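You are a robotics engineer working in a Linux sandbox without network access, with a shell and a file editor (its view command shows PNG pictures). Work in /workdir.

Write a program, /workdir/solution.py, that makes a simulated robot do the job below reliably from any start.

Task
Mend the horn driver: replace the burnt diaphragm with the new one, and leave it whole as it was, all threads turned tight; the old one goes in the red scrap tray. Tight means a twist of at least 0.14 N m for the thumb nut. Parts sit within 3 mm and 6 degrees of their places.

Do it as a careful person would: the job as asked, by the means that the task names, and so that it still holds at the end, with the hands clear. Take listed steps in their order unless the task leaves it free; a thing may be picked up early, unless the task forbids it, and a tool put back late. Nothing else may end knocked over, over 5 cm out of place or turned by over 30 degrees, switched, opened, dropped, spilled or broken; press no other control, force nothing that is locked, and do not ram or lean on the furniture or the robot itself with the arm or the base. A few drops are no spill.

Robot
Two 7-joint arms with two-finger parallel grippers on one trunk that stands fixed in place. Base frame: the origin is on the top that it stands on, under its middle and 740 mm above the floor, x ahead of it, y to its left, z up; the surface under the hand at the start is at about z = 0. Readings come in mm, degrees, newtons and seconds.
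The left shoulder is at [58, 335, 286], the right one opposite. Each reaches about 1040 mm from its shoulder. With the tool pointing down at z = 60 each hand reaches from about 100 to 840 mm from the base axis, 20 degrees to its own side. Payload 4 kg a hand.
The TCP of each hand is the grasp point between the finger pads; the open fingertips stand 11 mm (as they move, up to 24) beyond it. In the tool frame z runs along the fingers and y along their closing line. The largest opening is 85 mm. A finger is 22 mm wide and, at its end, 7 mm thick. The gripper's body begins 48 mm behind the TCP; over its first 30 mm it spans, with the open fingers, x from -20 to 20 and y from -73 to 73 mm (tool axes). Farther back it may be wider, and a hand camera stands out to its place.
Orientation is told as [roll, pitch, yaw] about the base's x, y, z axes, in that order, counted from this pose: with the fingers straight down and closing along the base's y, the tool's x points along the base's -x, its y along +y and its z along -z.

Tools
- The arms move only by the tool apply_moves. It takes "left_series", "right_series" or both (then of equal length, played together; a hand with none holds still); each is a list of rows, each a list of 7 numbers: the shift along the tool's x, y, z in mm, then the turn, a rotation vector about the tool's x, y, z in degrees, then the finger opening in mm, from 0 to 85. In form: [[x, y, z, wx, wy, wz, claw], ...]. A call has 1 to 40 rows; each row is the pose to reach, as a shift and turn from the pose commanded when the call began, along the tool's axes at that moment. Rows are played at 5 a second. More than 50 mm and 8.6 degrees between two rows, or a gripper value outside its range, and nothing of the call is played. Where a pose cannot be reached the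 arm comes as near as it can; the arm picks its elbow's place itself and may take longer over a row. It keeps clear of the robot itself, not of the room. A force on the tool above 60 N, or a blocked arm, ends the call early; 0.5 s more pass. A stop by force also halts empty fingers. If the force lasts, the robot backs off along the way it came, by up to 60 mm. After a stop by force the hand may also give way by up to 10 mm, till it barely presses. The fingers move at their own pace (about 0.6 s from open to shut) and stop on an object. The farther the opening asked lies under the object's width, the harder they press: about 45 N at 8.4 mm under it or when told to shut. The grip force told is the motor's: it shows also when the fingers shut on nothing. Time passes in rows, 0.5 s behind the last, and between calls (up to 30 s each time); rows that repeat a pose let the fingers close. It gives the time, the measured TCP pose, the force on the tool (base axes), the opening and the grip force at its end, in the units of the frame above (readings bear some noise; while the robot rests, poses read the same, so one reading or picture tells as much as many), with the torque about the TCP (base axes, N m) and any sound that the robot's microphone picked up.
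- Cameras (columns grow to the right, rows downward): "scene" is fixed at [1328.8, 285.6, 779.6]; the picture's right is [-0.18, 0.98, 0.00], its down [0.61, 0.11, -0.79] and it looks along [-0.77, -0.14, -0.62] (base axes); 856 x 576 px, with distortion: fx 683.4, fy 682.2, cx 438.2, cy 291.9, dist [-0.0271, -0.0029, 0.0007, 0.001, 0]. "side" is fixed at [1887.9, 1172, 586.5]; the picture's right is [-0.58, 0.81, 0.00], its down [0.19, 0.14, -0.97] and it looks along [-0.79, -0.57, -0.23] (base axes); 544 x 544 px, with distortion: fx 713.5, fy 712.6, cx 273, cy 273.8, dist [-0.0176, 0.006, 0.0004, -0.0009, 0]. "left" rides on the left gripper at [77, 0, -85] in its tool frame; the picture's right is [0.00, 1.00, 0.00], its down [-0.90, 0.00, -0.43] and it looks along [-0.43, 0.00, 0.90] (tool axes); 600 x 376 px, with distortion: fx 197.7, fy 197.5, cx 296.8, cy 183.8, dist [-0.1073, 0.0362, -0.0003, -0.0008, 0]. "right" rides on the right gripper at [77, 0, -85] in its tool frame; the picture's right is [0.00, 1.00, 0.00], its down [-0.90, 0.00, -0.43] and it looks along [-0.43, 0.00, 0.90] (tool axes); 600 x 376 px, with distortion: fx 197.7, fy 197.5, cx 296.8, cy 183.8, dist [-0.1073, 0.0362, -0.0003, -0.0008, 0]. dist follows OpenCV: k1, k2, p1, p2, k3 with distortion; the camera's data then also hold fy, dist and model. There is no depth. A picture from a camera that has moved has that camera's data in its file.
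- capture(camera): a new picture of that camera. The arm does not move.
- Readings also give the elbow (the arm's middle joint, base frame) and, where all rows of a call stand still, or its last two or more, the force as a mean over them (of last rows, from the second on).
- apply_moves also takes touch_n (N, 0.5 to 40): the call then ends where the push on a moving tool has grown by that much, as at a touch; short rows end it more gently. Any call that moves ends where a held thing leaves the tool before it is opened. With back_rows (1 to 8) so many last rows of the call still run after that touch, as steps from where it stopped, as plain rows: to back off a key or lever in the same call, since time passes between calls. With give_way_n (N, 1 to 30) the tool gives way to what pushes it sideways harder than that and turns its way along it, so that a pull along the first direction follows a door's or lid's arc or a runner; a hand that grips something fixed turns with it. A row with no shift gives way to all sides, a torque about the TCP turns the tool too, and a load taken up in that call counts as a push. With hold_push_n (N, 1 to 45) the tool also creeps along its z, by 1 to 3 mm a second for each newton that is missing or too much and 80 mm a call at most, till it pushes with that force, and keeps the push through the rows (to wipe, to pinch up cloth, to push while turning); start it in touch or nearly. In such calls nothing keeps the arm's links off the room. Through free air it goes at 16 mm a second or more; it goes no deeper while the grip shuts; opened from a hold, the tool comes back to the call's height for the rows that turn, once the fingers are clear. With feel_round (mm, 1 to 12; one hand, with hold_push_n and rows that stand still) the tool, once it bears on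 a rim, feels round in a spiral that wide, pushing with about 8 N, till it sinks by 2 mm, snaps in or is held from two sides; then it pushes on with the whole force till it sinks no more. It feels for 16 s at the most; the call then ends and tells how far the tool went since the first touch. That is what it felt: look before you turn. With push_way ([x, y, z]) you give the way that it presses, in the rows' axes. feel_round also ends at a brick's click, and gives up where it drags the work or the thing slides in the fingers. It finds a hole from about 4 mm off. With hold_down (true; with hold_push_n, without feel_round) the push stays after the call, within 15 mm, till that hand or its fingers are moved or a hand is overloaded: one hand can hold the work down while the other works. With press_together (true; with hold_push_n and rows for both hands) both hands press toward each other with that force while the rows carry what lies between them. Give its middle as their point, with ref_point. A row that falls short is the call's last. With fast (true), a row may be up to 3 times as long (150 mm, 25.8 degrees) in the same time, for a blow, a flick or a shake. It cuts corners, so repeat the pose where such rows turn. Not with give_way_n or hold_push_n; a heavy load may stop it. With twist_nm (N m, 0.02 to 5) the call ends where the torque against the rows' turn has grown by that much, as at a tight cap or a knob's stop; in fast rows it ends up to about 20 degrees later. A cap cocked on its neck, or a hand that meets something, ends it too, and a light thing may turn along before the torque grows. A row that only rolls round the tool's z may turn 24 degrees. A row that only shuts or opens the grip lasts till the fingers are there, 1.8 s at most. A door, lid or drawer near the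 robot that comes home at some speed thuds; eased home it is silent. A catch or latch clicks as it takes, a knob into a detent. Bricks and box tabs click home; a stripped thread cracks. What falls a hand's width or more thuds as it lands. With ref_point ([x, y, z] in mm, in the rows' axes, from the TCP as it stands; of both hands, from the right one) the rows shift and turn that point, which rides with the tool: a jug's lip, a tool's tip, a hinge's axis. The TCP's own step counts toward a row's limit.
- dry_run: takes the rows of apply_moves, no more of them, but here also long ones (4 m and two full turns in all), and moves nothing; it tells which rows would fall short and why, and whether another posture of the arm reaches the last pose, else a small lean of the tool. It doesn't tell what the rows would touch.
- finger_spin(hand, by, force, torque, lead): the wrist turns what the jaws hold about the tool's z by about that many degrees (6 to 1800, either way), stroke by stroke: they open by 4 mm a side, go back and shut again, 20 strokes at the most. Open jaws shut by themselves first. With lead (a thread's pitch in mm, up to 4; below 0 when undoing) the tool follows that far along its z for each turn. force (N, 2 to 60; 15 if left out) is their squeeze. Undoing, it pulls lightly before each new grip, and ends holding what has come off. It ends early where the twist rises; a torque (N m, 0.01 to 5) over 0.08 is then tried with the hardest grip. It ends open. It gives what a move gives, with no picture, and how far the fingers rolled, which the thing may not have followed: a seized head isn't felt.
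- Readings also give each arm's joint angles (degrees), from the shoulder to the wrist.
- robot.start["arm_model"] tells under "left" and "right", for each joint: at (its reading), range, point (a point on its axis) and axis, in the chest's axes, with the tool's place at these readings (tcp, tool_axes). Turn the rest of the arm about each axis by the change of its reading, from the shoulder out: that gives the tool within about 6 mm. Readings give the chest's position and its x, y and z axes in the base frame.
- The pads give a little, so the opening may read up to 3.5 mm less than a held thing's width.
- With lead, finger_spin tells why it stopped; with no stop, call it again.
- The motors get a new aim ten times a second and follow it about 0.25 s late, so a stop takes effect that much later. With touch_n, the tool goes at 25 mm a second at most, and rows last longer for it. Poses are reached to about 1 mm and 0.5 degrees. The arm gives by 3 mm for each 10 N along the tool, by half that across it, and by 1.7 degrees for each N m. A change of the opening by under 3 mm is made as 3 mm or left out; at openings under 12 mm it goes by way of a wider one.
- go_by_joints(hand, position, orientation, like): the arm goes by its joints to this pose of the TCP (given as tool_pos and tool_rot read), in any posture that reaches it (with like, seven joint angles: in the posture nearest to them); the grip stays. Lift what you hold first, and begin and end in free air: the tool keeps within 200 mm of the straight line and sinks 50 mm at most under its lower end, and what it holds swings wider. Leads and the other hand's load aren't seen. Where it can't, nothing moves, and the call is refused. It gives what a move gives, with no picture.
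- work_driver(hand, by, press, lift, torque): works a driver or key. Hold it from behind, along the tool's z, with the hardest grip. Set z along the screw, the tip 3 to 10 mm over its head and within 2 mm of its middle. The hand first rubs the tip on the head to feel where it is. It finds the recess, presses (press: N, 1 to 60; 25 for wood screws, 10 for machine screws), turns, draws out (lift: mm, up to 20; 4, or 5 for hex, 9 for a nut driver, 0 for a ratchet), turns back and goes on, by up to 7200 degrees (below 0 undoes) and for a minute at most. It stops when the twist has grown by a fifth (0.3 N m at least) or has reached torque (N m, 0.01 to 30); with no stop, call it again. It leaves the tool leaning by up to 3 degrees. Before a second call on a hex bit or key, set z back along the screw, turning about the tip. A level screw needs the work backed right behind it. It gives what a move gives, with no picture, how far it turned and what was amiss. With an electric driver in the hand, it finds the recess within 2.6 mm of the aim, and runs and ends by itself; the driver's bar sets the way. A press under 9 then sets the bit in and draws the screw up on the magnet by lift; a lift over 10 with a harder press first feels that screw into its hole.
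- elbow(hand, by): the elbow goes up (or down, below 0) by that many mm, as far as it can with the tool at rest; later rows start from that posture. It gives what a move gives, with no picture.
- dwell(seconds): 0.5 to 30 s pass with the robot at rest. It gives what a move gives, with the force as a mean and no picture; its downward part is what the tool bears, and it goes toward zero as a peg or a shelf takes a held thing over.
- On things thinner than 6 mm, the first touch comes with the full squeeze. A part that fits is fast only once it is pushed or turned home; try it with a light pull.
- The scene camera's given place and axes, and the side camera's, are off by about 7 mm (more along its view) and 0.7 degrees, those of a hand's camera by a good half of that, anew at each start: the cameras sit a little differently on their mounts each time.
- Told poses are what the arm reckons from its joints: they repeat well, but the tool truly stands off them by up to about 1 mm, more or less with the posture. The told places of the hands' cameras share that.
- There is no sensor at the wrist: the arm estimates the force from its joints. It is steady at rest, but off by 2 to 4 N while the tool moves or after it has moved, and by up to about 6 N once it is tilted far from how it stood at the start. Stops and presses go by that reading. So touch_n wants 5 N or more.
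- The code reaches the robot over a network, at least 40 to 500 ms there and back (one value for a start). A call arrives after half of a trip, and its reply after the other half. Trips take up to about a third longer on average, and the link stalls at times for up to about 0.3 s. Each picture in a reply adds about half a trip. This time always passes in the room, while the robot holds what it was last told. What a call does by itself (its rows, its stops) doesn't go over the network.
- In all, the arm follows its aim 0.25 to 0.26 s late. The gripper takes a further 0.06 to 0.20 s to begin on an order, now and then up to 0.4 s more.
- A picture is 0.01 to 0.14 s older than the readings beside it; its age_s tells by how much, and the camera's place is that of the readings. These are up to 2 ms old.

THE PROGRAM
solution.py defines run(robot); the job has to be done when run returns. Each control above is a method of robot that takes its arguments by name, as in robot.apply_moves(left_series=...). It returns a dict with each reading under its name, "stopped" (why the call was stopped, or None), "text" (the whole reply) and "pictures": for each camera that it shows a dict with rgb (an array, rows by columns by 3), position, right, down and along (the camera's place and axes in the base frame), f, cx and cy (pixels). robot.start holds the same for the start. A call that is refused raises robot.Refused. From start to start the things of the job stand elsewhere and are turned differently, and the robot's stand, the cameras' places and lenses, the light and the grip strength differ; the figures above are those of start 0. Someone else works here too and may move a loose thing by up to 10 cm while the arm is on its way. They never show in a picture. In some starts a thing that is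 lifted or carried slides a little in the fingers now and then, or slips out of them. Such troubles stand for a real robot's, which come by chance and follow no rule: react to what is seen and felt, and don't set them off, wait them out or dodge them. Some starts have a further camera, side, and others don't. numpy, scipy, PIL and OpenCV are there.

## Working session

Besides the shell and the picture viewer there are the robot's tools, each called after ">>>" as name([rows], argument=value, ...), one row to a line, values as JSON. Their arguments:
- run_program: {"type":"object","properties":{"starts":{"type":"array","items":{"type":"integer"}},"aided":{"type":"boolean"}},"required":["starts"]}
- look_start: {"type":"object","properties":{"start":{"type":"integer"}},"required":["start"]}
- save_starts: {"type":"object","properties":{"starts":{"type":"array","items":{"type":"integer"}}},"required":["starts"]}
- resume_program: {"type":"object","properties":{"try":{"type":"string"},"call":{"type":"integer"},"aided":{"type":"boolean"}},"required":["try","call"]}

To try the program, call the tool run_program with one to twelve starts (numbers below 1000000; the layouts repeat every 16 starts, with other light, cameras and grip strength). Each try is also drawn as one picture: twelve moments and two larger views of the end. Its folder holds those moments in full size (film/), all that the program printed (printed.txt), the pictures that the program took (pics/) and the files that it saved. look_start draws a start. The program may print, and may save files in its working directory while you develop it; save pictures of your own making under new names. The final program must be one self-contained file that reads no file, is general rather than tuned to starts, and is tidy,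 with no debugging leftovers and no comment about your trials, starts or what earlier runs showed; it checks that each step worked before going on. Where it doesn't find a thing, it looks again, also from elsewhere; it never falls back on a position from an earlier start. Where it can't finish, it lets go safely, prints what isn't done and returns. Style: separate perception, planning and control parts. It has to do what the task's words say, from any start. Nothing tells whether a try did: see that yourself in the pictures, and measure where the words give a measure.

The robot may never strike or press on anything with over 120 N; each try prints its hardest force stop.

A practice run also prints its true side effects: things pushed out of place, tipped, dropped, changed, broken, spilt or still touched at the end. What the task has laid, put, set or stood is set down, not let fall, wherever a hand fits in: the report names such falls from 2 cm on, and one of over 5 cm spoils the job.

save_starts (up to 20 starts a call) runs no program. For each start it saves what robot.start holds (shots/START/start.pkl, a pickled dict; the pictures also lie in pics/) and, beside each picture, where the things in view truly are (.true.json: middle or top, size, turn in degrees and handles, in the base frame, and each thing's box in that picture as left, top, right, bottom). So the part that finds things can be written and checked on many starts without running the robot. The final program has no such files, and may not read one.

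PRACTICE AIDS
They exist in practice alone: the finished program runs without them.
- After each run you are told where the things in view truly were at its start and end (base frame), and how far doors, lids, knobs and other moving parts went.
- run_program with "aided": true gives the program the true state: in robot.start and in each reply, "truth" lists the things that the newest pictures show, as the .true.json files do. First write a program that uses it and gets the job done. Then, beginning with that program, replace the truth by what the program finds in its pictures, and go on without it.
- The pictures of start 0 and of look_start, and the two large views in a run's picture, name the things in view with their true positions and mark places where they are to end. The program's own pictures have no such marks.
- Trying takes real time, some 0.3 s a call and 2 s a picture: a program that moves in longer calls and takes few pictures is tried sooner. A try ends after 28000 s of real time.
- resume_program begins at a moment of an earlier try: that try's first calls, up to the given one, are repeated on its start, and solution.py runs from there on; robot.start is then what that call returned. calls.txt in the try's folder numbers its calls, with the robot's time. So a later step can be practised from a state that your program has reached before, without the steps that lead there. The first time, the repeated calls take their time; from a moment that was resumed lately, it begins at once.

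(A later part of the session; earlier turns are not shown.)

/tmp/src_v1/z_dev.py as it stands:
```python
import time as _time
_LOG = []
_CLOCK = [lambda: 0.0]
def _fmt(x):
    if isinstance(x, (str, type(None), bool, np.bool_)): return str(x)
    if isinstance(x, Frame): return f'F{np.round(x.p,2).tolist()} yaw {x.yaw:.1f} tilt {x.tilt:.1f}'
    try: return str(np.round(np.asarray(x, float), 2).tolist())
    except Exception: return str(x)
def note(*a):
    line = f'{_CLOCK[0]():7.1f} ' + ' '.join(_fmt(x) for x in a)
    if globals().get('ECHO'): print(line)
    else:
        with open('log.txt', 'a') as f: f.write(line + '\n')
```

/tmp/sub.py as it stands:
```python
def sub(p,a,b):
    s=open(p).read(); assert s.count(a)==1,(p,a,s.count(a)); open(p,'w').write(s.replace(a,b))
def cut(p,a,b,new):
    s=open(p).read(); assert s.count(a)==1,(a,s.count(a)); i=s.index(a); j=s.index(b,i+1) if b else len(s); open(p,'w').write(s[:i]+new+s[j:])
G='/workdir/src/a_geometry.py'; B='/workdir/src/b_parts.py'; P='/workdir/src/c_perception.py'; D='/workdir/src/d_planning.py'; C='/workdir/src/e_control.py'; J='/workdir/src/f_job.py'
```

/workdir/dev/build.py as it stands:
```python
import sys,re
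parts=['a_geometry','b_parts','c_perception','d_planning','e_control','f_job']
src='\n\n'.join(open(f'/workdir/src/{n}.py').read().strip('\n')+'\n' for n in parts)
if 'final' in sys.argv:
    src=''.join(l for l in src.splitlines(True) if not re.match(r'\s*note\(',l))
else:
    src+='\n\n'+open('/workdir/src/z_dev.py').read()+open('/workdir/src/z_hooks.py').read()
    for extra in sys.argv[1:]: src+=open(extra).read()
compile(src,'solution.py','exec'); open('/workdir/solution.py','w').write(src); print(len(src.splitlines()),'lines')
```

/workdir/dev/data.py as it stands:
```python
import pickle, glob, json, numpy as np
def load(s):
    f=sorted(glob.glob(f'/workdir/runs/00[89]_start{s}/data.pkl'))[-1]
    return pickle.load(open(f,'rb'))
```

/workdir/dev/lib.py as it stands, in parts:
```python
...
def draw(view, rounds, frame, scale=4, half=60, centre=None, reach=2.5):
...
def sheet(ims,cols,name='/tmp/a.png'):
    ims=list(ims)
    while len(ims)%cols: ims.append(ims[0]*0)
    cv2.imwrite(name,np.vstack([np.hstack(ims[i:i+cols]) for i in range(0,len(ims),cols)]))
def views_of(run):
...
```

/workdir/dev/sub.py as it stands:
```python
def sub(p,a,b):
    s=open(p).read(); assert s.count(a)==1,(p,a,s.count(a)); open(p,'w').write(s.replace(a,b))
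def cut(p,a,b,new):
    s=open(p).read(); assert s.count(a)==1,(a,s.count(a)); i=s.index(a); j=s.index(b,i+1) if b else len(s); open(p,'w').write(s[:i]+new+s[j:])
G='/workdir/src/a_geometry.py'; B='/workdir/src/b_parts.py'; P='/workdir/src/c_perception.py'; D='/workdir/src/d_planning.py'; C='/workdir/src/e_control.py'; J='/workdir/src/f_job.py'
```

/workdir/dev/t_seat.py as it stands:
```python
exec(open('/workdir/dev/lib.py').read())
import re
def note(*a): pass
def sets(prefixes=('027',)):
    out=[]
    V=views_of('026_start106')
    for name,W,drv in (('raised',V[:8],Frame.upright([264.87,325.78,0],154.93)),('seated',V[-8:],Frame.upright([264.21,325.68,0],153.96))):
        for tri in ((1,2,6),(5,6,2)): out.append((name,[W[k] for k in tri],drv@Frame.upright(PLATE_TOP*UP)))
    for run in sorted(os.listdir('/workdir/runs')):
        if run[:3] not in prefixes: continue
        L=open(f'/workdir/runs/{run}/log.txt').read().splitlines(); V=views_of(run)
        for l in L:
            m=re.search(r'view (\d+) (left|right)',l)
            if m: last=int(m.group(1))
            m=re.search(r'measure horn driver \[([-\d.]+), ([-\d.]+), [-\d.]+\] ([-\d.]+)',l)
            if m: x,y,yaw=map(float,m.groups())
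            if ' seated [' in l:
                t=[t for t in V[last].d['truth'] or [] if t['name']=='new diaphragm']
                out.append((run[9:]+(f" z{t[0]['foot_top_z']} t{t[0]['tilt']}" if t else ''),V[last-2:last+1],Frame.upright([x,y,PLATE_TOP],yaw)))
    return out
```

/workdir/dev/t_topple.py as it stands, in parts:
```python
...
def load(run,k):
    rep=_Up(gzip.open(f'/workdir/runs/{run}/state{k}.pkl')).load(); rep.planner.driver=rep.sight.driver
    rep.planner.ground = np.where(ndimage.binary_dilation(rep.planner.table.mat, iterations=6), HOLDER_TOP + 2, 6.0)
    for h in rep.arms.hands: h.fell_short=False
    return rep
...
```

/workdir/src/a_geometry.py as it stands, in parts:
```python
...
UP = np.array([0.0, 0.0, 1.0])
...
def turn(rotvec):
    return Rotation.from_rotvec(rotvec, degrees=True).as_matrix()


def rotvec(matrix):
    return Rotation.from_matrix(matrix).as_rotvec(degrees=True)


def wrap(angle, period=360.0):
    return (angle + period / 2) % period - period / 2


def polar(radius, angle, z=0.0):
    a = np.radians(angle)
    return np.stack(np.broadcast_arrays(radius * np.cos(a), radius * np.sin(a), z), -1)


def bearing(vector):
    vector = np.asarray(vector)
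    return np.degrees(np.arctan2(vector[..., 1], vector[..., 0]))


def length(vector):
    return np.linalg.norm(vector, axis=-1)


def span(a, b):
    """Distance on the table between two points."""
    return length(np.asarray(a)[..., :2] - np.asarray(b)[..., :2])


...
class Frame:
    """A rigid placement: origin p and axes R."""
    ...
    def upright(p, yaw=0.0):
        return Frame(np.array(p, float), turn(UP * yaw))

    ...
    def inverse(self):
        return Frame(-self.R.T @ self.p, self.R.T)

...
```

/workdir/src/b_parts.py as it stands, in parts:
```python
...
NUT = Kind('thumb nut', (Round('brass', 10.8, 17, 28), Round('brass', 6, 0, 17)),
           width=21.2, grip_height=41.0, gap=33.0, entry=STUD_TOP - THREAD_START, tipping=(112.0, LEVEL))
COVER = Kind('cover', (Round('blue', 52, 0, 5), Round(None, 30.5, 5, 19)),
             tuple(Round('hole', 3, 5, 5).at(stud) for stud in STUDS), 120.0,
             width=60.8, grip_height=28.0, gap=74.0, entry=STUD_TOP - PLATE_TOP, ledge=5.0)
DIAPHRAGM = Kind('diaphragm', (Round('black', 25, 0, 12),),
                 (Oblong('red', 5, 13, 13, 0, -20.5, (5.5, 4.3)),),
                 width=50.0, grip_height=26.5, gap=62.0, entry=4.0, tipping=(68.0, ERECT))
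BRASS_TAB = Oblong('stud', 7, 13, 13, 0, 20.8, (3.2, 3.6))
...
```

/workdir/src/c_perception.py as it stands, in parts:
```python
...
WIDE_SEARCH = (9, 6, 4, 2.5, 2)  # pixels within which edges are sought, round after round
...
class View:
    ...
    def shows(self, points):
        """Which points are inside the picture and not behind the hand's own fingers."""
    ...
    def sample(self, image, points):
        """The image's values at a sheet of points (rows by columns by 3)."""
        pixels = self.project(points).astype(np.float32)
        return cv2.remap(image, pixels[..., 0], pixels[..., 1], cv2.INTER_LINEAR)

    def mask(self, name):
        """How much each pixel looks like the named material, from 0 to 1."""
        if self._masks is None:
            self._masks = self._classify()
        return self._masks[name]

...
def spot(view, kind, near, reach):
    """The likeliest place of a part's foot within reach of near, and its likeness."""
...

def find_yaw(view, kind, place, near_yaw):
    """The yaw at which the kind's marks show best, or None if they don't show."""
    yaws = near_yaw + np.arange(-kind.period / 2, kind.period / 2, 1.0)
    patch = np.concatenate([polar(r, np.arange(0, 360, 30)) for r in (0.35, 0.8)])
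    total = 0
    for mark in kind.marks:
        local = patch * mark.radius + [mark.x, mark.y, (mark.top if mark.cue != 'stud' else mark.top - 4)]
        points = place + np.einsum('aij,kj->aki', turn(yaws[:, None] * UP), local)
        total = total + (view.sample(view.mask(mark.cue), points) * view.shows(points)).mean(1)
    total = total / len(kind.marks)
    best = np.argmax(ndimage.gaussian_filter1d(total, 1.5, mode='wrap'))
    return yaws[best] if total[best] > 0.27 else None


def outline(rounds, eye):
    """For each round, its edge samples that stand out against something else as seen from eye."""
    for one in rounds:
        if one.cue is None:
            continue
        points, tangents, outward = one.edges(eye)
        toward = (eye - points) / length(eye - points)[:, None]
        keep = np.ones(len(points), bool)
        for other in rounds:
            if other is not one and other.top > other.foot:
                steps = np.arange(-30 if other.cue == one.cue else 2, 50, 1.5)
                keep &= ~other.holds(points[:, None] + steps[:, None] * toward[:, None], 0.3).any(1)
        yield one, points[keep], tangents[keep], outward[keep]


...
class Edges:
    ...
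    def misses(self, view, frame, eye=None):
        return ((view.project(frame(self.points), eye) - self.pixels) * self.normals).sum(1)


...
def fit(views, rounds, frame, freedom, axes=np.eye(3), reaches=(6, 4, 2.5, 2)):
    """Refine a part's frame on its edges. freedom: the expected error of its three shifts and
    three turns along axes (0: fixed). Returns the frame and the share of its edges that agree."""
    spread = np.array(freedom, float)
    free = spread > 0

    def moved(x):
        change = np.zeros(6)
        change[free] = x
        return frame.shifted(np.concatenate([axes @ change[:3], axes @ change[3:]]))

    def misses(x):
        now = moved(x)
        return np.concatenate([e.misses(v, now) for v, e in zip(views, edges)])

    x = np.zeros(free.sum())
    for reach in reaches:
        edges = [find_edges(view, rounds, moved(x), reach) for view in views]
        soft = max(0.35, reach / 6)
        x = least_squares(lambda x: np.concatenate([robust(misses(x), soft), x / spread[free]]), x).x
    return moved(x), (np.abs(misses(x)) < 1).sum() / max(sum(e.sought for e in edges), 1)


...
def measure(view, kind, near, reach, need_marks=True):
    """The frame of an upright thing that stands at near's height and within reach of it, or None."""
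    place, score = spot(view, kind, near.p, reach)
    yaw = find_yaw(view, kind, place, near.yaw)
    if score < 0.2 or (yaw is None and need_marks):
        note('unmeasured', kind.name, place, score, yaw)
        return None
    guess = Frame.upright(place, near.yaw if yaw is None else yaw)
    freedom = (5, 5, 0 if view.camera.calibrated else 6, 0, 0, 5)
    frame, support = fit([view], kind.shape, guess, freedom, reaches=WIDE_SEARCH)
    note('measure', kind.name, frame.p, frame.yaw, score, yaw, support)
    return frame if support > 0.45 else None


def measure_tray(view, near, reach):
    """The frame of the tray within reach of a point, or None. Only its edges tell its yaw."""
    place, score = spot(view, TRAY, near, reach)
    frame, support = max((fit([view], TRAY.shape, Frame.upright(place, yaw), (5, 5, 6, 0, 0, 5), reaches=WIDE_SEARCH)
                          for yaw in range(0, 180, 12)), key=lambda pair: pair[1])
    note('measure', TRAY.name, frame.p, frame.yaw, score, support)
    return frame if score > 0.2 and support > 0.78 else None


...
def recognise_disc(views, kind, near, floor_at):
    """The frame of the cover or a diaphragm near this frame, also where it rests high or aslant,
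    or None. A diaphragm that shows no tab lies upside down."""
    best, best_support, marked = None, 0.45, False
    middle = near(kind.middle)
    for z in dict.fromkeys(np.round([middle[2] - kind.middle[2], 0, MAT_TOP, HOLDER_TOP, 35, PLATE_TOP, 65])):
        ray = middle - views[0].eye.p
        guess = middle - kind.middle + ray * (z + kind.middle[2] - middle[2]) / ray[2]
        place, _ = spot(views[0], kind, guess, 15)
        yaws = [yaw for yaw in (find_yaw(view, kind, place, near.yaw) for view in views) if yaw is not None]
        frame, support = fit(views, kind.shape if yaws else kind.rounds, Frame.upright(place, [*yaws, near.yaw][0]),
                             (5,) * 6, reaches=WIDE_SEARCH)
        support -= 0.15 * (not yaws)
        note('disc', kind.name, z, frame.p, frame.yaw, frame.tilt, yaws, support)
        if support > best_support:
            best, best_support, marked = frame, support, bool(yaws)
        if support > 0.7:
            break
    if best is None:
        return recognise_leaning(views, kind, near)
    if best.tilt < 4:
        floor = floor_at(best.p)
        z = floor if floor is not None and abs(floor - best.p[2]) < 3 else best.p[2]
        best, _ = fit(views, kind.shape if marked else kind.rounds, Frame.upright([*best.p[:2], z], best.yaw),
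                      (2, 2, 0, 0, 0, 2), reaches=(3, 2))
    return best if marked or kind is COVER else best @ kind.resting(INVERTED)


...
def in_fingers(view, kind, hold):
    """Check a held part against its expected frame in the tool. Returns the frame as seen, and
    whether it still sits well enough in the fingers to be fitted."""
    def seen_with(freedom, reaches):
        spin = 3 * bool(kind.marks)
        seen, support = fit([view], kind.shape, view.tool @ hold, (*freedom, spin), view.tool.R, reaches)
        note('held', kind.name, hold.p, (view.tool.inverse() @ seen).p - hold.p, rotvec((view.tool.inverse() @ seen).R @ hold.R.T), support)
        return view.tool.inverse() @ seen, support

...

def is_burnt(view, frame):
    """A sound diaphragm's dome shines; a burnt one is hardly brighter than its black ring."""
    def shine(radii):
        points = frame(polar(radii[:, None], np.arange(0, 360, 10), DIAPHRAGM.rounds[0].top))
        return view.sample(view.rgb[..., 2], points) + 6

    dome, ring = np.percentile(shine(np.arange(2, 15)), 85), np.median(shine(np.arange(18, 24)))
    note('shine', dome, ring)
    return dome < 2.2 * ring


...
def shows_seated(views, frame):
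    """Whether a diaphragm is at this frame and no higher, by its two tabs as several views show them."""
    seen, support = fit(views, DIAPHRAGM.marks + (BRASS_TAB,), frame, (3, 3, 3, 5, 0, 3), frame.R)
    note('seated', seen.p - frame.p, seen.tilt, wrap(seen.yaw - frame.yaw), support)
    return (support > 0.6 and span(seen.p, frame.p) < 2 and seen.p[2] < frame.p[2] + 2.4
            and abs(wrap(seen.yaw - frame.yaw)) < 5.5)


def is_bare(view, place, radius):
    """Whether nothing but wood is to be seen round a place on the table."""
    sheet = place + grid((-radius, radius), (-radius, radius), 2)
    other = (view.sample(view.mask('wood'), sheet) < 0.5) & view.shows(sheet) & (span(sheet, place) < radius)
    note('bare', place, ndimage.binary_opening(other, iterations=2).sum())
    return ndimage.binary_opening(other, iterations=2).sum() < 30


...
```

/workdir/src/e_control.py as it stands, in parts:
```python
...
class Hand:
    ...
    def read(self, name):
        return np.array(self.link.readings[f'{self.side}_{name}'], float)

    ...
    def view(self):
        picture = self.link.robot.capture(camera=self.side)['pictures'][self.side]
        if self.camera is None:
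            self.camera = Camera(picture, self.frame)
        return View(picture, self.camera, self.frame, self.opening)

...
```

```bash
cd /workdir && grep -B22 -A50 "does not sit in" runs/031_start135/log.txt | grep -vE "undo|state|sink" | cut -c1-170
```

```text
  603.9    #243 view 41 left [217.0, 95.0, 87.0, -210.0] j3 -8.0 
  603.9 spot new diaphragm [260.8, 72.0, -1.0] 0.78
  606.0    #245 view 42 left [261.0, 72.0, 60.0, -210.0] j3 -7.0 
  606.0 disc diaphragm -0.0 [259.89, 71.53, 0.46] 61.09 1.12 [59.0, 62.0] 0.96
  606.0 shine 230.72 49.9
  606.0 move new diaphragm left 1078.37 True [259.82, 71.48, 26.5, -209.13, 0.0, 0.0] 4.0
  612.2 grasp new diaphragm 50.0 29.2
  623.2    #251 view 43 left [402.0, 321.0, 119.0, -51.0] j3 21.0 
  623.2 held diaphragm [0.08, 0.0, 26.5] [-0.25, 0.06, -0.9] [-0.0, -0.34, -1.41] 0.74
  623.2 held diaphragm [0.08, 0.0, 26.5] [-0.55, 0.03, -0.56] [-0.0, -1.69, 2.66] 0.8
  623.2 measure horn driver [364.35, 367.31, 0.0] -141.69 0.97 -141.36 0.74
  634.3    #256 apply_moves stopped in row 9 (left hand): the force on the tool changed by as much as was asked; the commanded pose now lies on the row's line, as far alo
  634.3 touch stopped in row 9 (left hand): the force on the tool changed by as much as was asked; the commanded pose now lies on the row's line, as far along as the tool
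  634.3 fit new diaphragm [-0.1, 1.11, 0.3] [0.2, 2.5, -0.6]
  639.0    #260 view 44 left [391.0, 331.0, 120.0, -53.0] j3 22.0 
  639.0 measure horn driver [364.31, 367.37, 0.0] -141.63 0.97 -141.69 0.86
  641.1    #262 view 45 left [365.0, 368.0, 120.0, -53.0] j3 22.0 
  645.2    #264 view 46 left [364.0, 368.0, 120.0, -143.0] j3 0.0 
  645.2 seated [-2.09, -0.13, 0.21] 0.05 -5.53 0.69
  645.2 TROUBLE the new diaphragm does not sit in its place 
  648.4 move new diaphragm left 102.43 True [364.31, 367.37, 78.5, -171.63, 0.0, 0.0] 4.0
  650.5    #268 view 47 left [315.0, 360.0, 139.0, -172.0] j3 -5.0 
  650.5 spot new diaphragm [364.81, 367.87, 51.0] 0.83
  652.5    #270 view 48 left [365.0, 368.0, 111.0, -172.0] j3 -4.0 
  652.5 disc diaphragm 52.0 [365.01, 368.42, 54.11] -152.62 3.0 [-150.63, -150.63] 0.82
  652.5 shine 201.72 37.51
  652.5 move new diaphragm left 79.26 False [365.19, 368.12, 80.61, -171.63, 0.0, 0.0] 4.0
  659.1 grasp new diaphragm 50.0 35.1
  666.6    #276 view 49 left [216.0, 124.0, 112.0, -230.0] j3 -31.0 
  666.6 held diaphragm [-0.5, 0.02, 25.89] [-1.06, -0.1, 0.77] [-0.0, 0.26, 2.92] 1.0
  666.6 held diaphragm [-0.5, 0.02, 25.89] [-1.1, -0.08, 0.84] [0.0, 0.71, 3.03] 1.0
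  666.6 bare [260.0, 70.0, -0.0] 0.0
  672.9    #279 apply_moves stopped in row 10 (left hand): the force on the tool changed by as much as was asked; the commanded pose now lies on the row's line, as far al
  672.9 touch stopped in row 10 (left hand): the force on the tool changed by as much as was asked; the commanded pose now lies on the row's line, as far along as the too
  672.9 down new diaphragm 1.35 [0.5, 0.3, 0.3]
  675.8 move new diaphragm left 1080.07 True [259.52, 70.03, 26.5, -240.0, 0.0, 0.0] 4.0
  677.6    #283 view 50 left [235.0, 113.0, 87.0, -240.0] j3 -30.0 
  677.6 spot new diaphragm [259.02, 70.53, -1.0] 0.81
  679.7    #285 view 51 left [259.0, 70.0, 60.0, -240.0] j3 -24.0 
  679.7 disc diaphragm 0.0 [259.25, 69.9, 0.55] 150.55 0.35 [152.0, 151.0] 0.95
  679.7 shine 213.43 44.51
  679.7 move new diaphragm left 1080.31 True [259.23, 70.04, 26.5, -239.33, 0.0, 0.0] 4.0
  686.4 grasp new diaphragm 49.7 35.1
  694.3    #291 view 52 left [306.0, 359.0, 119.0, -172.0] j3 -16.0 
  694.3 held diaphragm [-0.38, 0.02, 26.2] [-0.91, -0.07, -2.77] [0.0, -0.49, -2.8] 0.97
  694.3 held diaphragm [-0.38, 0.02, 26.2] [0.37, -0.04, -4.61] [-0.0, 1.12, -2.39] 1.0
  694.3 measure horn driver [363.05, 367.81, 0.0] -142.87 0.97 -141.63 0.71
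  694.3 TROUBLE the new diaphragm has shifted in the fingers 
  700.8    #294 view 53 left [201.0, 107.0, 110.0, -212.0] j3 -40.0 
  700.8 held diaphragm [-0.01, -0.02, 21.59] [0.04, -0.03, -0.02] [-0.0, -0.02, -0.22] 0.96
  700.8 held diaphragm [-0.01, -0.02, 21.59] [-0.01, -0.03, 0.05] [-0.0, -0.16, -0.24] 0.96
  700.8 bare [260.0, 70.0, 0.0] 0.0
  707.2    #297 apply_moves stopped in row 10 (left hand): the force on the tool changed by as much as was asked; the commanded pose now lies on the row's line, as far al
  707.2 touch stopped in row 10 (left hand): the force on the tool changed by as much as was asked; the commanded pose now lies on the row's line, as far along as the too
  708.5    #298 apply_moves stopped in row 3 (left hand): the force on the tool changed by as much as was asked; the commanded pose now lies on the row's line, as far alo
  708.5 touch stopped in row 3 (left hand): the force on the tool changed by as much as was asked; the commanded pose now lies on the row's line, as far along as the tool
  708.5 down new diaphragm 1.53 [0.7, 3.1, 0.5]
  711.7 move new diaphragm left 1080.58 True [260.05, 70.89, 26.5, -210.0, 0.0, 0.0] 4.0
  713.4    #302 view 54 left [217.0, 96.0, 86.0, -210.0] j3 -35.0 
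  713.4 spot new diaphragm [260.55, 71.39, -1.0] 0.79
  715.5    #304 view 55 left [260.0, 71.0, 60.0, -210.0] j3 -30.0 
  715.5 disc diaphragm 0.0 [259.91, 70.95, 0.78] -179.74 0.61 [-178.0, -178.0] 0.95
  715.5 shine 224.01 48.04
  715.5 move new diaphragm left 1080.26 True [259.71, 71.02, 26.5, -209.41, 0.0, 0.0] 4.0
  722.1 grasp new diaphragm 49.7 35.4
  728.9    #310 view 56 left [302.0, 361.0, 121.0, -173.0] j3 -18.0 
  728.9 held diaphragm [0.43, -0.02, 26.0] [-0.13, -0.01, -0.62] [0.0, -0.1, 0.16] 1.0
```

```bash
cd /workdir && cat > /tmp/t3.py <<'EOF'
exec(open('/workdir/dev/lib.py').read())
V=views_of('031_start135')
f=Frame.upright([364.31,367.37,52],-141.63)
v=V[43]
ims=[draw(v,DIAPHRAGM.shape,v.tool@v.hold,scale=3,half=70)]+[draw(V[k],DIAPHRAGM.shape+(BRASS_TAB,),f,scale=3,half=70) for k in (44,45,46,48)]
v=V[49]
ims+=[draw(v,DIAPHRAGM.shape,v.tool@v.hold,scale=3,half=70)]
sheet(ims,3)
EOF
python3 /tmp/t3.py
```

```text
(no output)
```

View /tmp/a.png

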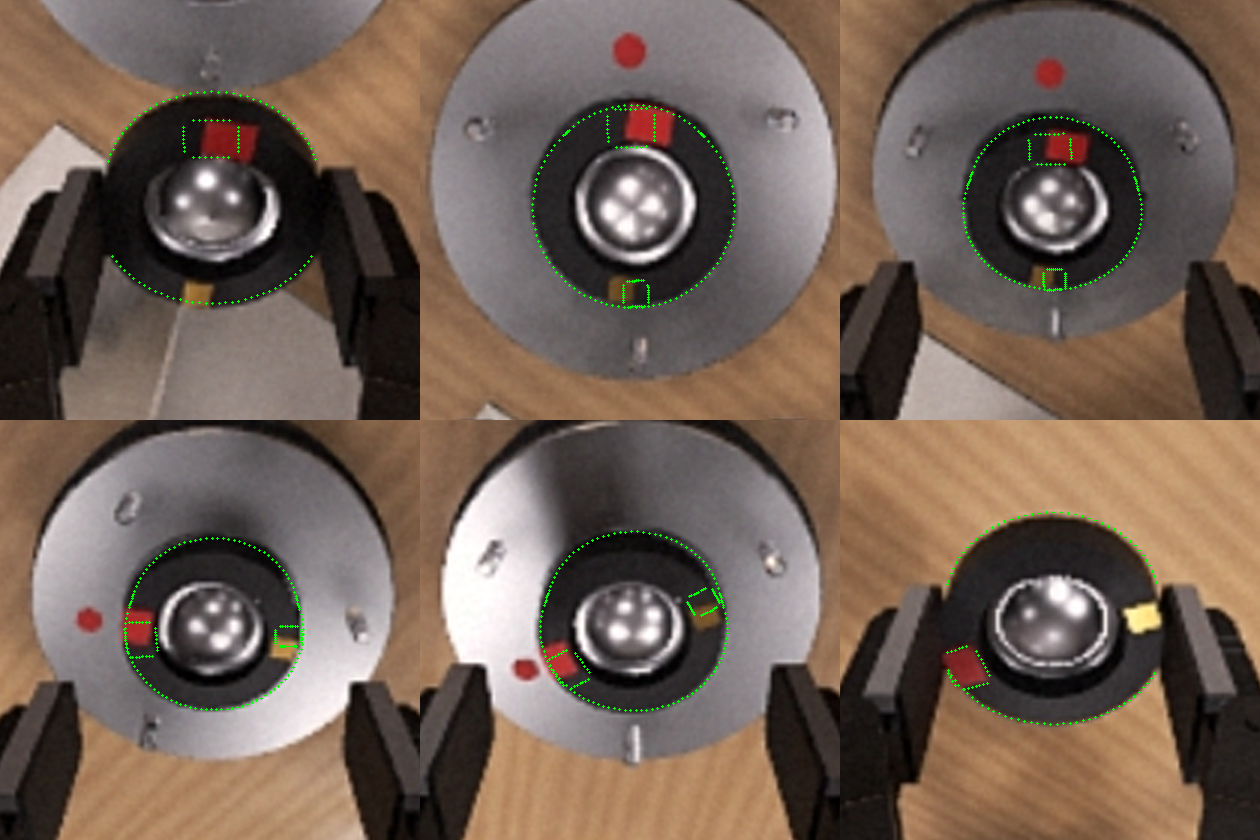

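```bash
cd /workdir && python3 - <<'EOF'
exec(open('/workdir/dev/sub.py').read())
cut(P,"def find_yaw(","def outline(",'''def aligned(view, kind, frame):
    """The frame turned about its own axis to where the kind's marks show best; None if they don't."""
    if not kind.marks:
        return None
    spins = turn(np.arange(-kind.period / 2, kind.period / 2, 1.0)[:, None] * UP)
    patch = np.concatenate([polar(r, np.arange(0, 360, 30)) for r in (0.35, 0.8)])
    total = 0
    for mark in kind.marks:
        local = patch * mark.radius + [mark.x, mark.y, (mark.top if mark.cue != 'stud' else mark.top - 4)]
        points = frame(np.einsum('aij,kj->aki', spins, local))
        total = total + (view.sample(view.mask(mark.cue), points) * view.shows(points)).mean(1) / len(kind.marks)
    best = np.argmax(ndimage.gaussian_filter1d(total, 1.5, mode='wrap'))
    return Frame(frame.p, frame.R @ spins[best]) if total[best] > 0.27 else None


''')
cut(P,"    yaw = find_yaw(view, kind, place, near.yaw)\n","def measure_tray(",'''    guess = Frame.upright(place, near.yaw)
    marked = aligned(view, kind, guess)
    if score < 0.2 or (need_marks and not marked):
        note('unmeasured', kind.name, place, score, marked)
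        return None
    freedom = (5, 5, 0 if view.camera.calibrated else 6, 0, 0, 5)
    frame, support = fit([view], kind.shape, marked or guess, freedom, reaches=WIDE_SEARCH)
    note('measure', kind.name, frame.p, frame.yaw, score, marked and marked.yaw, support)
    return frame if support > 0.45 else None


''')
cut(P,"        place, _ = spot(views[0], kind, guess, 15)\n","        if support > 0.7:",'''        start = Frame.upright(spot(views[0], kind, guess, 15)[0], near.yaw)
        turned = next(filter(None, (aligned(view, kind, start) for view in views)), None)
        frame, support = fit(views, kind.shape if turned else kind.rounds, turned or start,
                             (5,) * 6, reaches=WIDE_SEARCH)
        support -= 0.15 * (not turned)
        note('disc', kind.name, z, frame.p, frame.yaw, frame.tilt, turned and turned.yaw, support)
        if support > best_support:
            best, best_support, marked = frame, support, bool(turned)
''')
sub(P,'''    three turns along axes (0: fixed). Returns the frame and the share of its edges that agree."""''','''    three turns along axes (0: fixed). Returns the frame and the share of its edges that agree,
    which counts for little where one of the views is against it."""''')
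sub(P,'''    return moved(x), (np.abs(misses(x)) < 1).sum() / max(sum(e.sought for e in edges), 1)
''','''    agreeing = np.array([(np.abs(e.misses(v, moved(x))) < 1).sum() for v, e in zip(views, edges)])
    sought = np.array([e.sought for e in edges])
    return moved(x), min(agreeing.sum() / max(sought.sum(), 1), 2 * ((agreeing + 1) / (sought + 1)).min())
''')
EOF
cat > /tmp/t5.py <<'EOF'
exec(open('/workdir/dev/lib.py').read())
def note(*a): pass
for run in sorted(os.listdir('/workdir/runs')):
    if run[:3] not in ('025','027','028','030','031'): continue
    out=[]
    for v in views_of(run):
        if not v.load or 'nut' in v.load: continue
        kind=COVER if v.load=='cover' else DIAPHRAGM
        f=v.tool@v.hold; a=aligned(v,kind,f)
        h,ok=in_fingers(v,kind,v.hold)
        s=lambda g: bearing((f.R.T@g.R)[:,0])
        out.append(f"{v.load[0]}:{'--' if a is None else round(s(a))}/{s(v.tool@h):.0f}{'' if ok else '!'}")
    print(run[9:],' '.join(out))
EOF
python3 /tmp/t5.py
```

```text
100 c:--/1 b:0/-0 b:1/-1 n:-4/0 c:--/0
101 c:--/0 b:0/-1 b:0/-0 n:0/1 n:0/-1 c:0/-0
102 c:-1/-1 b:2/-0 n:-4/1 c:--/1
103 c:0/0 b:-1/-1 b:-1/0 n:--/0 n:-1/0 c:--/1
104 c:--/-0 b:3/-1 n:0/0 c:--/0
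105 c:--/0 b:0/0 n:-4/0 c:--/0
106 c:--/-0 b:-3/-2 n:-5/-1! c:--/-0
107 c:4/1 b:0/-0 b:0/0 n:--/-0 n:--/0 n:--/-0 n:--/-0 n:1/-2 c:--/-0
103 c:-1/0 b:-2/-1 b:1/0 n:-1/1 n:-1/-0 c:--/0
106 c:--/0 b:--/-0 n:-2/0 c:--/0
108 c:--/1 b:0/0 b:0/0 n:1/-1! n:-4/1 c:--/-0
109 c:--/0 b:-1/-0 b:-7/-0 n:--/-0 n:1/0 c:--/-0
110 c:--/1 b:1/-0 b:-1/-0 n:0/0 n:-1/-0 n:3/-0 c:--/0
111 c:--/-0 b:-1/0 b:0/-1 n:3/1 n:1/1 c:--/0
112 c:--/0 b:0/-1 b:0/0 n:-2/-0 n:0/1 c:--/-0
113 c:--/-0 b:-1/0 n:-2/1 c:0/-0
114 c:--/0 b:-1/1 b:0/-0 n:-1/-2! n:0/-0 c:--/0
115 c:--/0 b:-4/0 n:1/0 c:0/-0
116 c:--/-0 b:-4/0 b:-1/0 n:-4/0 c:0/0
117 c:--/-0 b:0/-0 b:-1/-0 n:-1/-0 n:1/-0 c:0/-0
118 c:0/0 b:2/0 n:3/-1 c:--/-0
119 c:--/-0 b:1/0 b:0/-0 n:-2/0 n:3/-1 c:--/-0
120 c:--/0 b:6/-1 n:3/0 c:--/-0
121 c:--/0 b:0/-0 n:-4/1 c:--/0
122 c:--/-0 b:-1/-0 n:-1/1! n:-5/-3 n:-3/-2 c:--/-0
123 c:0/0 b:-1/0 b:-1/0 n:3/1 n:-1/0 c:--/0
124 
125 c:--/0 b:-1/1 b:-1/-0 n:--/1 n:7/7 n:1/0 c:--/1
126 c:--/1 b:1/0 b:-5/-3! n:-1/0 n:-3/-2 c:--/0
127 c:--/-0 b:0/0 b:-1/-0 n:2/1 n:1/0 c:--/0
124 c:0/0 b:1/1 b:1/-0 n:1/-1 n:0/-1 c:--/0
128 c:--/-1 b:0/0 b:0/-0 n:-3/-1 n:0/-0 c:--/-0
129 c:--/-1 b:-2/-2 n:-3/-0 c:--/-0
130 c:--/-0 b:-1/-0 b:2/1 n:2/-0 n:1/0 c:0/-0
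131 c:--/0 b:-2/0 n:0/-1 c:--/-0
132 c:--/0 b:0/-1 b:-5/-0 n:-2/1 c:0/-0
133 c:--/0 b:-1/-0 b:1/0 n:1/0 n:-1/-1 c:--/0
134 c:-1/-0 b:2/0 n:-4/0 c:--/0
135 c:0/0 b:0/0 b:0/-0 n:-9/-3 n:-12/1 n:-2/-3 n:8/2! n:1/0 n:2/-0 c:0/-0
136 c:--/-0 b:5/-1 n:2/-0 c:--/0
```

```bash
cd /workdir && python3 - <<'EOF'
exec(open('/workdir/dev/sub.py').read())
cut(P,"    def seen_with(freedom, reaches):","def is_burnt(",'''    expected, spin = view.tool @ hold, 3 * bool(kind.marks)
    starts = [expected, *filter(None, [aligned(view, kind, expected)])]

    def seen_with(freedom, reaches):
        seen, support = max((fit([view], kind.shape, start, (*freedom, spin), view.tool.R, reaches)
                             for start in starts), key=lambda pair: pair[1])
        note('held', kind.name, hold.p, (view.tool.inverse() @ seen).p - hold.p, rotvec((view.tool.inverse() @ seen).R @ hold.R.T), support)
        return view.tool.inverse() @ seen, support

    close, support = seen_with((0.6, 1, 0.3, 0, 0.2), (4, 2.5, 2))
    loose, loose_support = seen_with((2, 1, 3, 0, 5), WIDE_SEARCH)
    shifted = length(close.p - hold.p) > (1.5 if kind is NUT else 2.5)
    turned = length(rotvec(close.R @ hold.R.T)) > 8
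    tipped = loose_support > support and length(loose.R[:, 2] - hold.R[:, 2]) > np.radians(3.2)
    if support > 0.65 and not (shifted or turned or tipped):
        return close, True
    return (loose if loose_support > max(support, 0.5) else hold), False


''')
cut(P,"    seen, support = fit(views, DIAPHRAGM.marks + (BRASS_TAB,)","def is_bare(",'''    start = next(filter(None, (aligned(view, DIAPHRAGM, frame) for view in views)), frame)
    seen, support = fit(views, DIAPHRAGM.marks + (BRASS_TAB,), start, (3, 3, 3, 5, 0, 5), start.R)
    note('seated', seen.p - frame.p, seen.tilt, wrap(seen.yaw - frame.yaw), support)
    return (support > 0.6 and span(seen.p, frame.p) < 2 and seen.p[2] < frame.p[2] + 2.4
            and abs(wrap(seen.yaw - frame.yaw)) < 4.5)


''')
EOF
python3 /tmp/t5.py; cat > /tmp/t1.py <<'EOF'
exec(open('/workdir/dev/t_seat.py').read())
def note(*a): print('    ',*[np.round(x,1) if not isinstance(x,str) else x for x in a],end=' ')
for name,V,f in sets(('027','028','030','031')):
    print(shows_seated(V,f),name)
EOF
python3 /tmp/t1.py
```

```text
100 c:--/1 b:0/-0 b:1/-1 n:-4/0 c:--/0
101 c:--/0 b:0/-1 b:0/-0 n:0/1 n:0/-1 c:0/-0
102 c:-1/-1 b:2/-0 n:-4/1 c:--/1
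103 c:0/0 b:-1/-1 b:-1/0 n:--/0 n:-1/0 c:--/1
104 c:--/-0 b:3/-1 n:0/0 c:--/0
105 c:--/0 b:0/0 n:-4/-0 c:--/0
106 c:--/-0 b:-3/-2 n:-5/-1! c:--/-0
107 c:4/4 b:0/-0 b:0/0 n:--/-0 n:--/0 n:--/-0 n:--/-0 n:1/-2 c:--/-0
103 c:-1/0 b:-2/-1 b:1/0 n:-1/1 n:-1/-0 c:--/0
106 c:--/0 b:--/-0 n:-2/0 c:--/0
108 c:--/1 b:0/0 b:0/0 n:1/-1! n:-4/1 c:--/-0
109 c:--/0 b:-1/-0 b:-7/-7 n:--/-0 n:1/0 c:--/-0
110 c:--/1 b:1/-0 b:-1/-0 n:0/0 n:-1/-0 n:3/-0 c:--/0
111 c:--/-0 b:-1/0 b:0/-1 n:3/1 n:1/1 c:--/0
112 c:--/0 b:0/-1 b:0/0 n:-2/-0 n:0/1 c:--/-0
113 c:--/-0 b:-1/0 n:-2/1 c:0/-0
114 c:--/0 b:-1/-1 b:0/-0 n:-1/-2! n:0/-0 c:--/0
115 c:--/0 b:-4/0 n:1/0 c:0/-0
116 c:--/-0 b:-4/0 b:-1/0 n:-4/0 c:0/0
117 c:--/-0 b:0/-0 b:-1/-0 n:-1/-0 n:1/1 c:0/-0
118 c:0/0 b:2/0 n:3/-1 c:--/-0
119 c:--/-0 b:1/0 b:0/-0 n:-2/0 n:3/-1 c:--/-0
120 c:--/0 b:6/-1 n:3/0 c:--/-0
121 c:--/0 b:0/-0 n:-4/1 c:--/0
122 c:--/-0 b:-1/-0 n:-1/1! n:-5/-3 n:-3/-2 c:--/-0
123 c:0/0 b:-1/0 b:-1/0 n:3/1 n:-1/0 c:--/0
124 
125 c:--/0 b:-1/1 b:-1/-0 n:--/1 n:7/7 n:1/0 c:--/1
126 c:--/1 b:1/0 b:-5/-4! n:-1/0 n:-3/-2 c:--/0
127 c:--/-0 b:0/0 b:-1/-0 n:2/1 n:1/0 c:--/0
124 c:0/0 b:1/1 b:1/-0 n:1/-1 n:0/-1 c:--/0
128 c:--/-1 b:0/0 b:0/-0 n:-3/-1 n:0/-0 c:--/-0
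129 c:--/-1 b:-2/-2 n:-3/-0 c:--/-0
130 c:--/-0 b:-1/-0 b:2/1 n:2/1 n:1/0 c:0/-0
131 c:--/0 b:-2/0 n:0/-1 c:--/-0
132 c:--/0 b:0/-1 b:-5/-0 n:-2/1 c:0/-0
133 c:--/0 b:-1/-0 b:1/0 n:1/0 n:-1/-1 c:--/0
134 c:-1/-0 b:2/0 n:-4/0 c:--/0
135 c:0/0 b:0/0 b:0/-0 n:-9/-3 n:-12/-10! n:-2/-3 n:8/0! n:1/0 n:2/-0 c:0/-0
136 c:--/-0 b:5/-1 n:2/-0 c:--/0
     seated [-1.2 -0.5  3.5] 3.2 0.2 1.0 False raised
     seated [-1.4 -0.4  3.6] 3.1 0.2 1.0 False raised
     seated [ 0.4  0.7 -0. ] 0.0 -0.4 1.0 True seated
     seated [0.4 0.7 0. ] 0.1 -0.4 1.0 True seated
     seated [-0.6 -0.7  0.9] 0.7 -0.7 1.0 True 103 z[52.0, 65.0] t0
     seated [-0.7  0.4  0.2] 0.6 -3.8 1.0 True 106 z[52.0, 65.0] t0
     seated [-0.2  0.3  0.9] 0.1 -0.1 1.0 True 108 z[52.0, 65.0] t0
     seated [ 0.4 -0.7  0.7] 1.3 -0.1 0.8 True 109 z[52.0, 65.0] t0
     seated [ 0.5 -0.2  0.7] 0.2 -0.0 1.0 True 110 z[52.0, 65.0] t0
     seated [0.2 0.1 0.7] 0.0 0.6 1.0 True 110 z[52.0, 65.0] t0
     seated [-1.1 -0.4  1.1] 0.6 -0.1 0.9 True 111 z[52.0, 65.0] t0
     seated [0.2 0.4 0.9] 1.2 -1.0 0.9 True 112 z[52.0, 65.0] t0
     seated [0.8 0.6 0.6] 0.0 0.1 1.0 True 113 z[52.0, 65.0] t0
     seated [-0.1  0.2  0.5] 0.3 3.0 1.0 True 114 z[52.0, 65.0] t0
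     seated [0.7 0.8 1.6] 0.1 -0.5 1.0 True 115 z[52.0, 65.0] t0
     seated [-0.2 -0.1  0.4] 0.1 -0.1 1.0 True 116 z[52.0, 65.0] t0
     seated [0.4 0.6 0.6] 1.8 0.6 0.9 True 117 z[52.0, 65.0] t0
     seated [-0.3  0.9  1.4] 0.4 1.1 1.0 True 118
     seated [0.  0.  0.5] 0.5 -0.6 1.0 True 119
     seated [0.1 0.3 1.8] 0.6 -1.3 1.0 True 120
     seated [-0.2 -0.4  0.4] 0.1 -0.5 1.0 True 121
     seated [-0.3  1.  -0.1] 0.6 -0.7 1.0 True 122
     seated [ 0.6 -0.7  0.8] 0.4 -0.8 0.8 True 123
     seated [0.8 0.6 0.5] 0.2 -1.0 1.0 True 125
     seated [ 0.5 -0.4  0.5] 0.0 -0.1 1.0 True 126
     seated [-0.3  0.1  0.2] 0.5 -0.1 1.0 True 127
     seated [ 1.  -0.8  0.6] 1.0 1.4 1.0 True 124
     seated [-0.2 -0.4  0.1] 0.1 0.3 0.9 True 128
     seated [0.5 0.6 1. ] 0.1 0.1 1.0 True 129
     seated [ 0.2 -0.3  0.7] 0.5 0.7 1.0 True 130
     seated [-0.7  0.5  1.1] 0.3 0.4 1.0 True 131
     seated [-0.2  0.5  0.9] 0.1 1.0 1.0 True 132
     seated [0.6 0.1 0.7] 0.5 -0.8 1.0 True 133
     seated [0.4 0.4 1.3] 0.3 2.6 1.0 True 134
     seated [-0.3  0.9  0.4] 0.2 -11.2 1.0 False 135
     seated [0.4 0.7 0.1] 1.3 0.3 1.0 True 135
     seated [0.4 0.4 0.6] 0.4 -0.2 1.0 True 136
```

```bash
cd /workdir && cat > /tmp/t3.py <<'EOF'
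exec(open('/workdir/dev/lib.py').read())
ims=[]
for run,name,k in (('025_start107','cover',0),('027_start109','burnt diaphragm',1),('031_start135','new diaphragm',0),('031_start135','new diaphragm',1)):
    v=[v for v in views_of(run) if v.load==name][k]; kind=COVER if name=='cover' else DIAPHRAGM
    f=v.tool@v.hold
    for s in (f,aligned(v,kind,f)):
        seen,sup=fit([v],kind.shape,s,(0.6,1,0.3,0,0.2,3),v.tool.R,(4,2.5,2)); print(run,round(sup,3),bearing((f.R.T@seen.R)[:,0]))
        ims.append(draw(v,kind.shape,seen,scale=2,half=85))
sheet(ims,4)
EOF
python3 /tmp/t3.py
```

```text
025_start107 0.795 0.8895528270737881
025_start107 0.949 3.9737979742473977
027_start109 0.724 -0.3035864792690565
027_start109 0.888 -7.175006980198593
031_start135 0.946 -2.706387520702774
031_start135 0.936 -2.9519956634153486
031_start135 0.745 1.405014326186039
031_start135 0.929 -10.332144644044524
```

View /tmp/a.png

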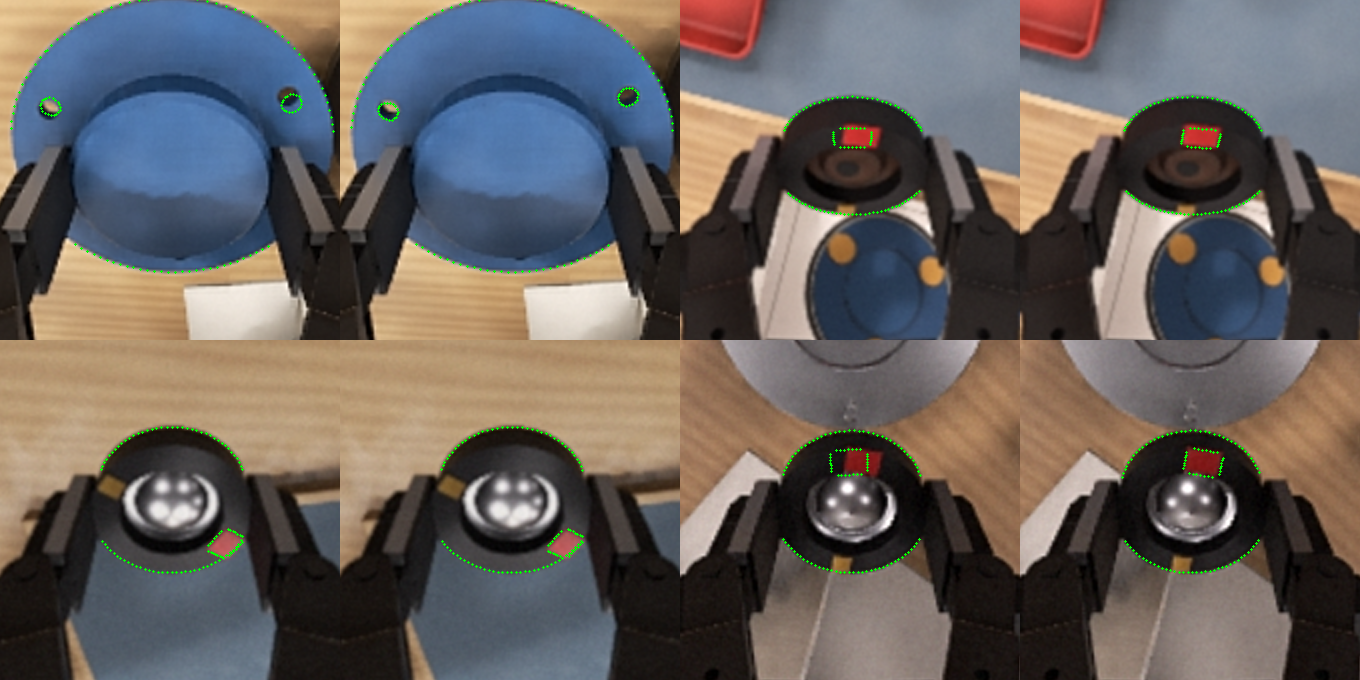

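```bash
cd /workdir && cat > /tmp/t6.py <<'EOF'
exec(open('/workdir/dev/lib.py').read())
def note(*a): pass
for run,k,p in (('031_start124',45,[394.17, 550.85,0]),('031_start129',39,[470.9, 235.13,0]),('031_start136',42,[515.01, 430.35,0]),('031_start124',48,[353.9,501.6,0])):
    V=views_of(run); r=recognise_disc(V[k:k+2],COVER,Frame.upright(p,0),lambda p:0.0); print(run,r and (r.p,r.yaw))
EOF
python3 /tmp/t6.py; python3 dev/build.py final; python3 dev/lint.py; python3 dev/build.py
```

```text
031_start124 None
031_start129 None
031_start136 None
031_start124 (array([353.96103702, 501.6500474 ,   0.        ]), np.float64(-55.08277825127285))
2200 lines
unused def run
unused arg edges eye
2321 lines
```

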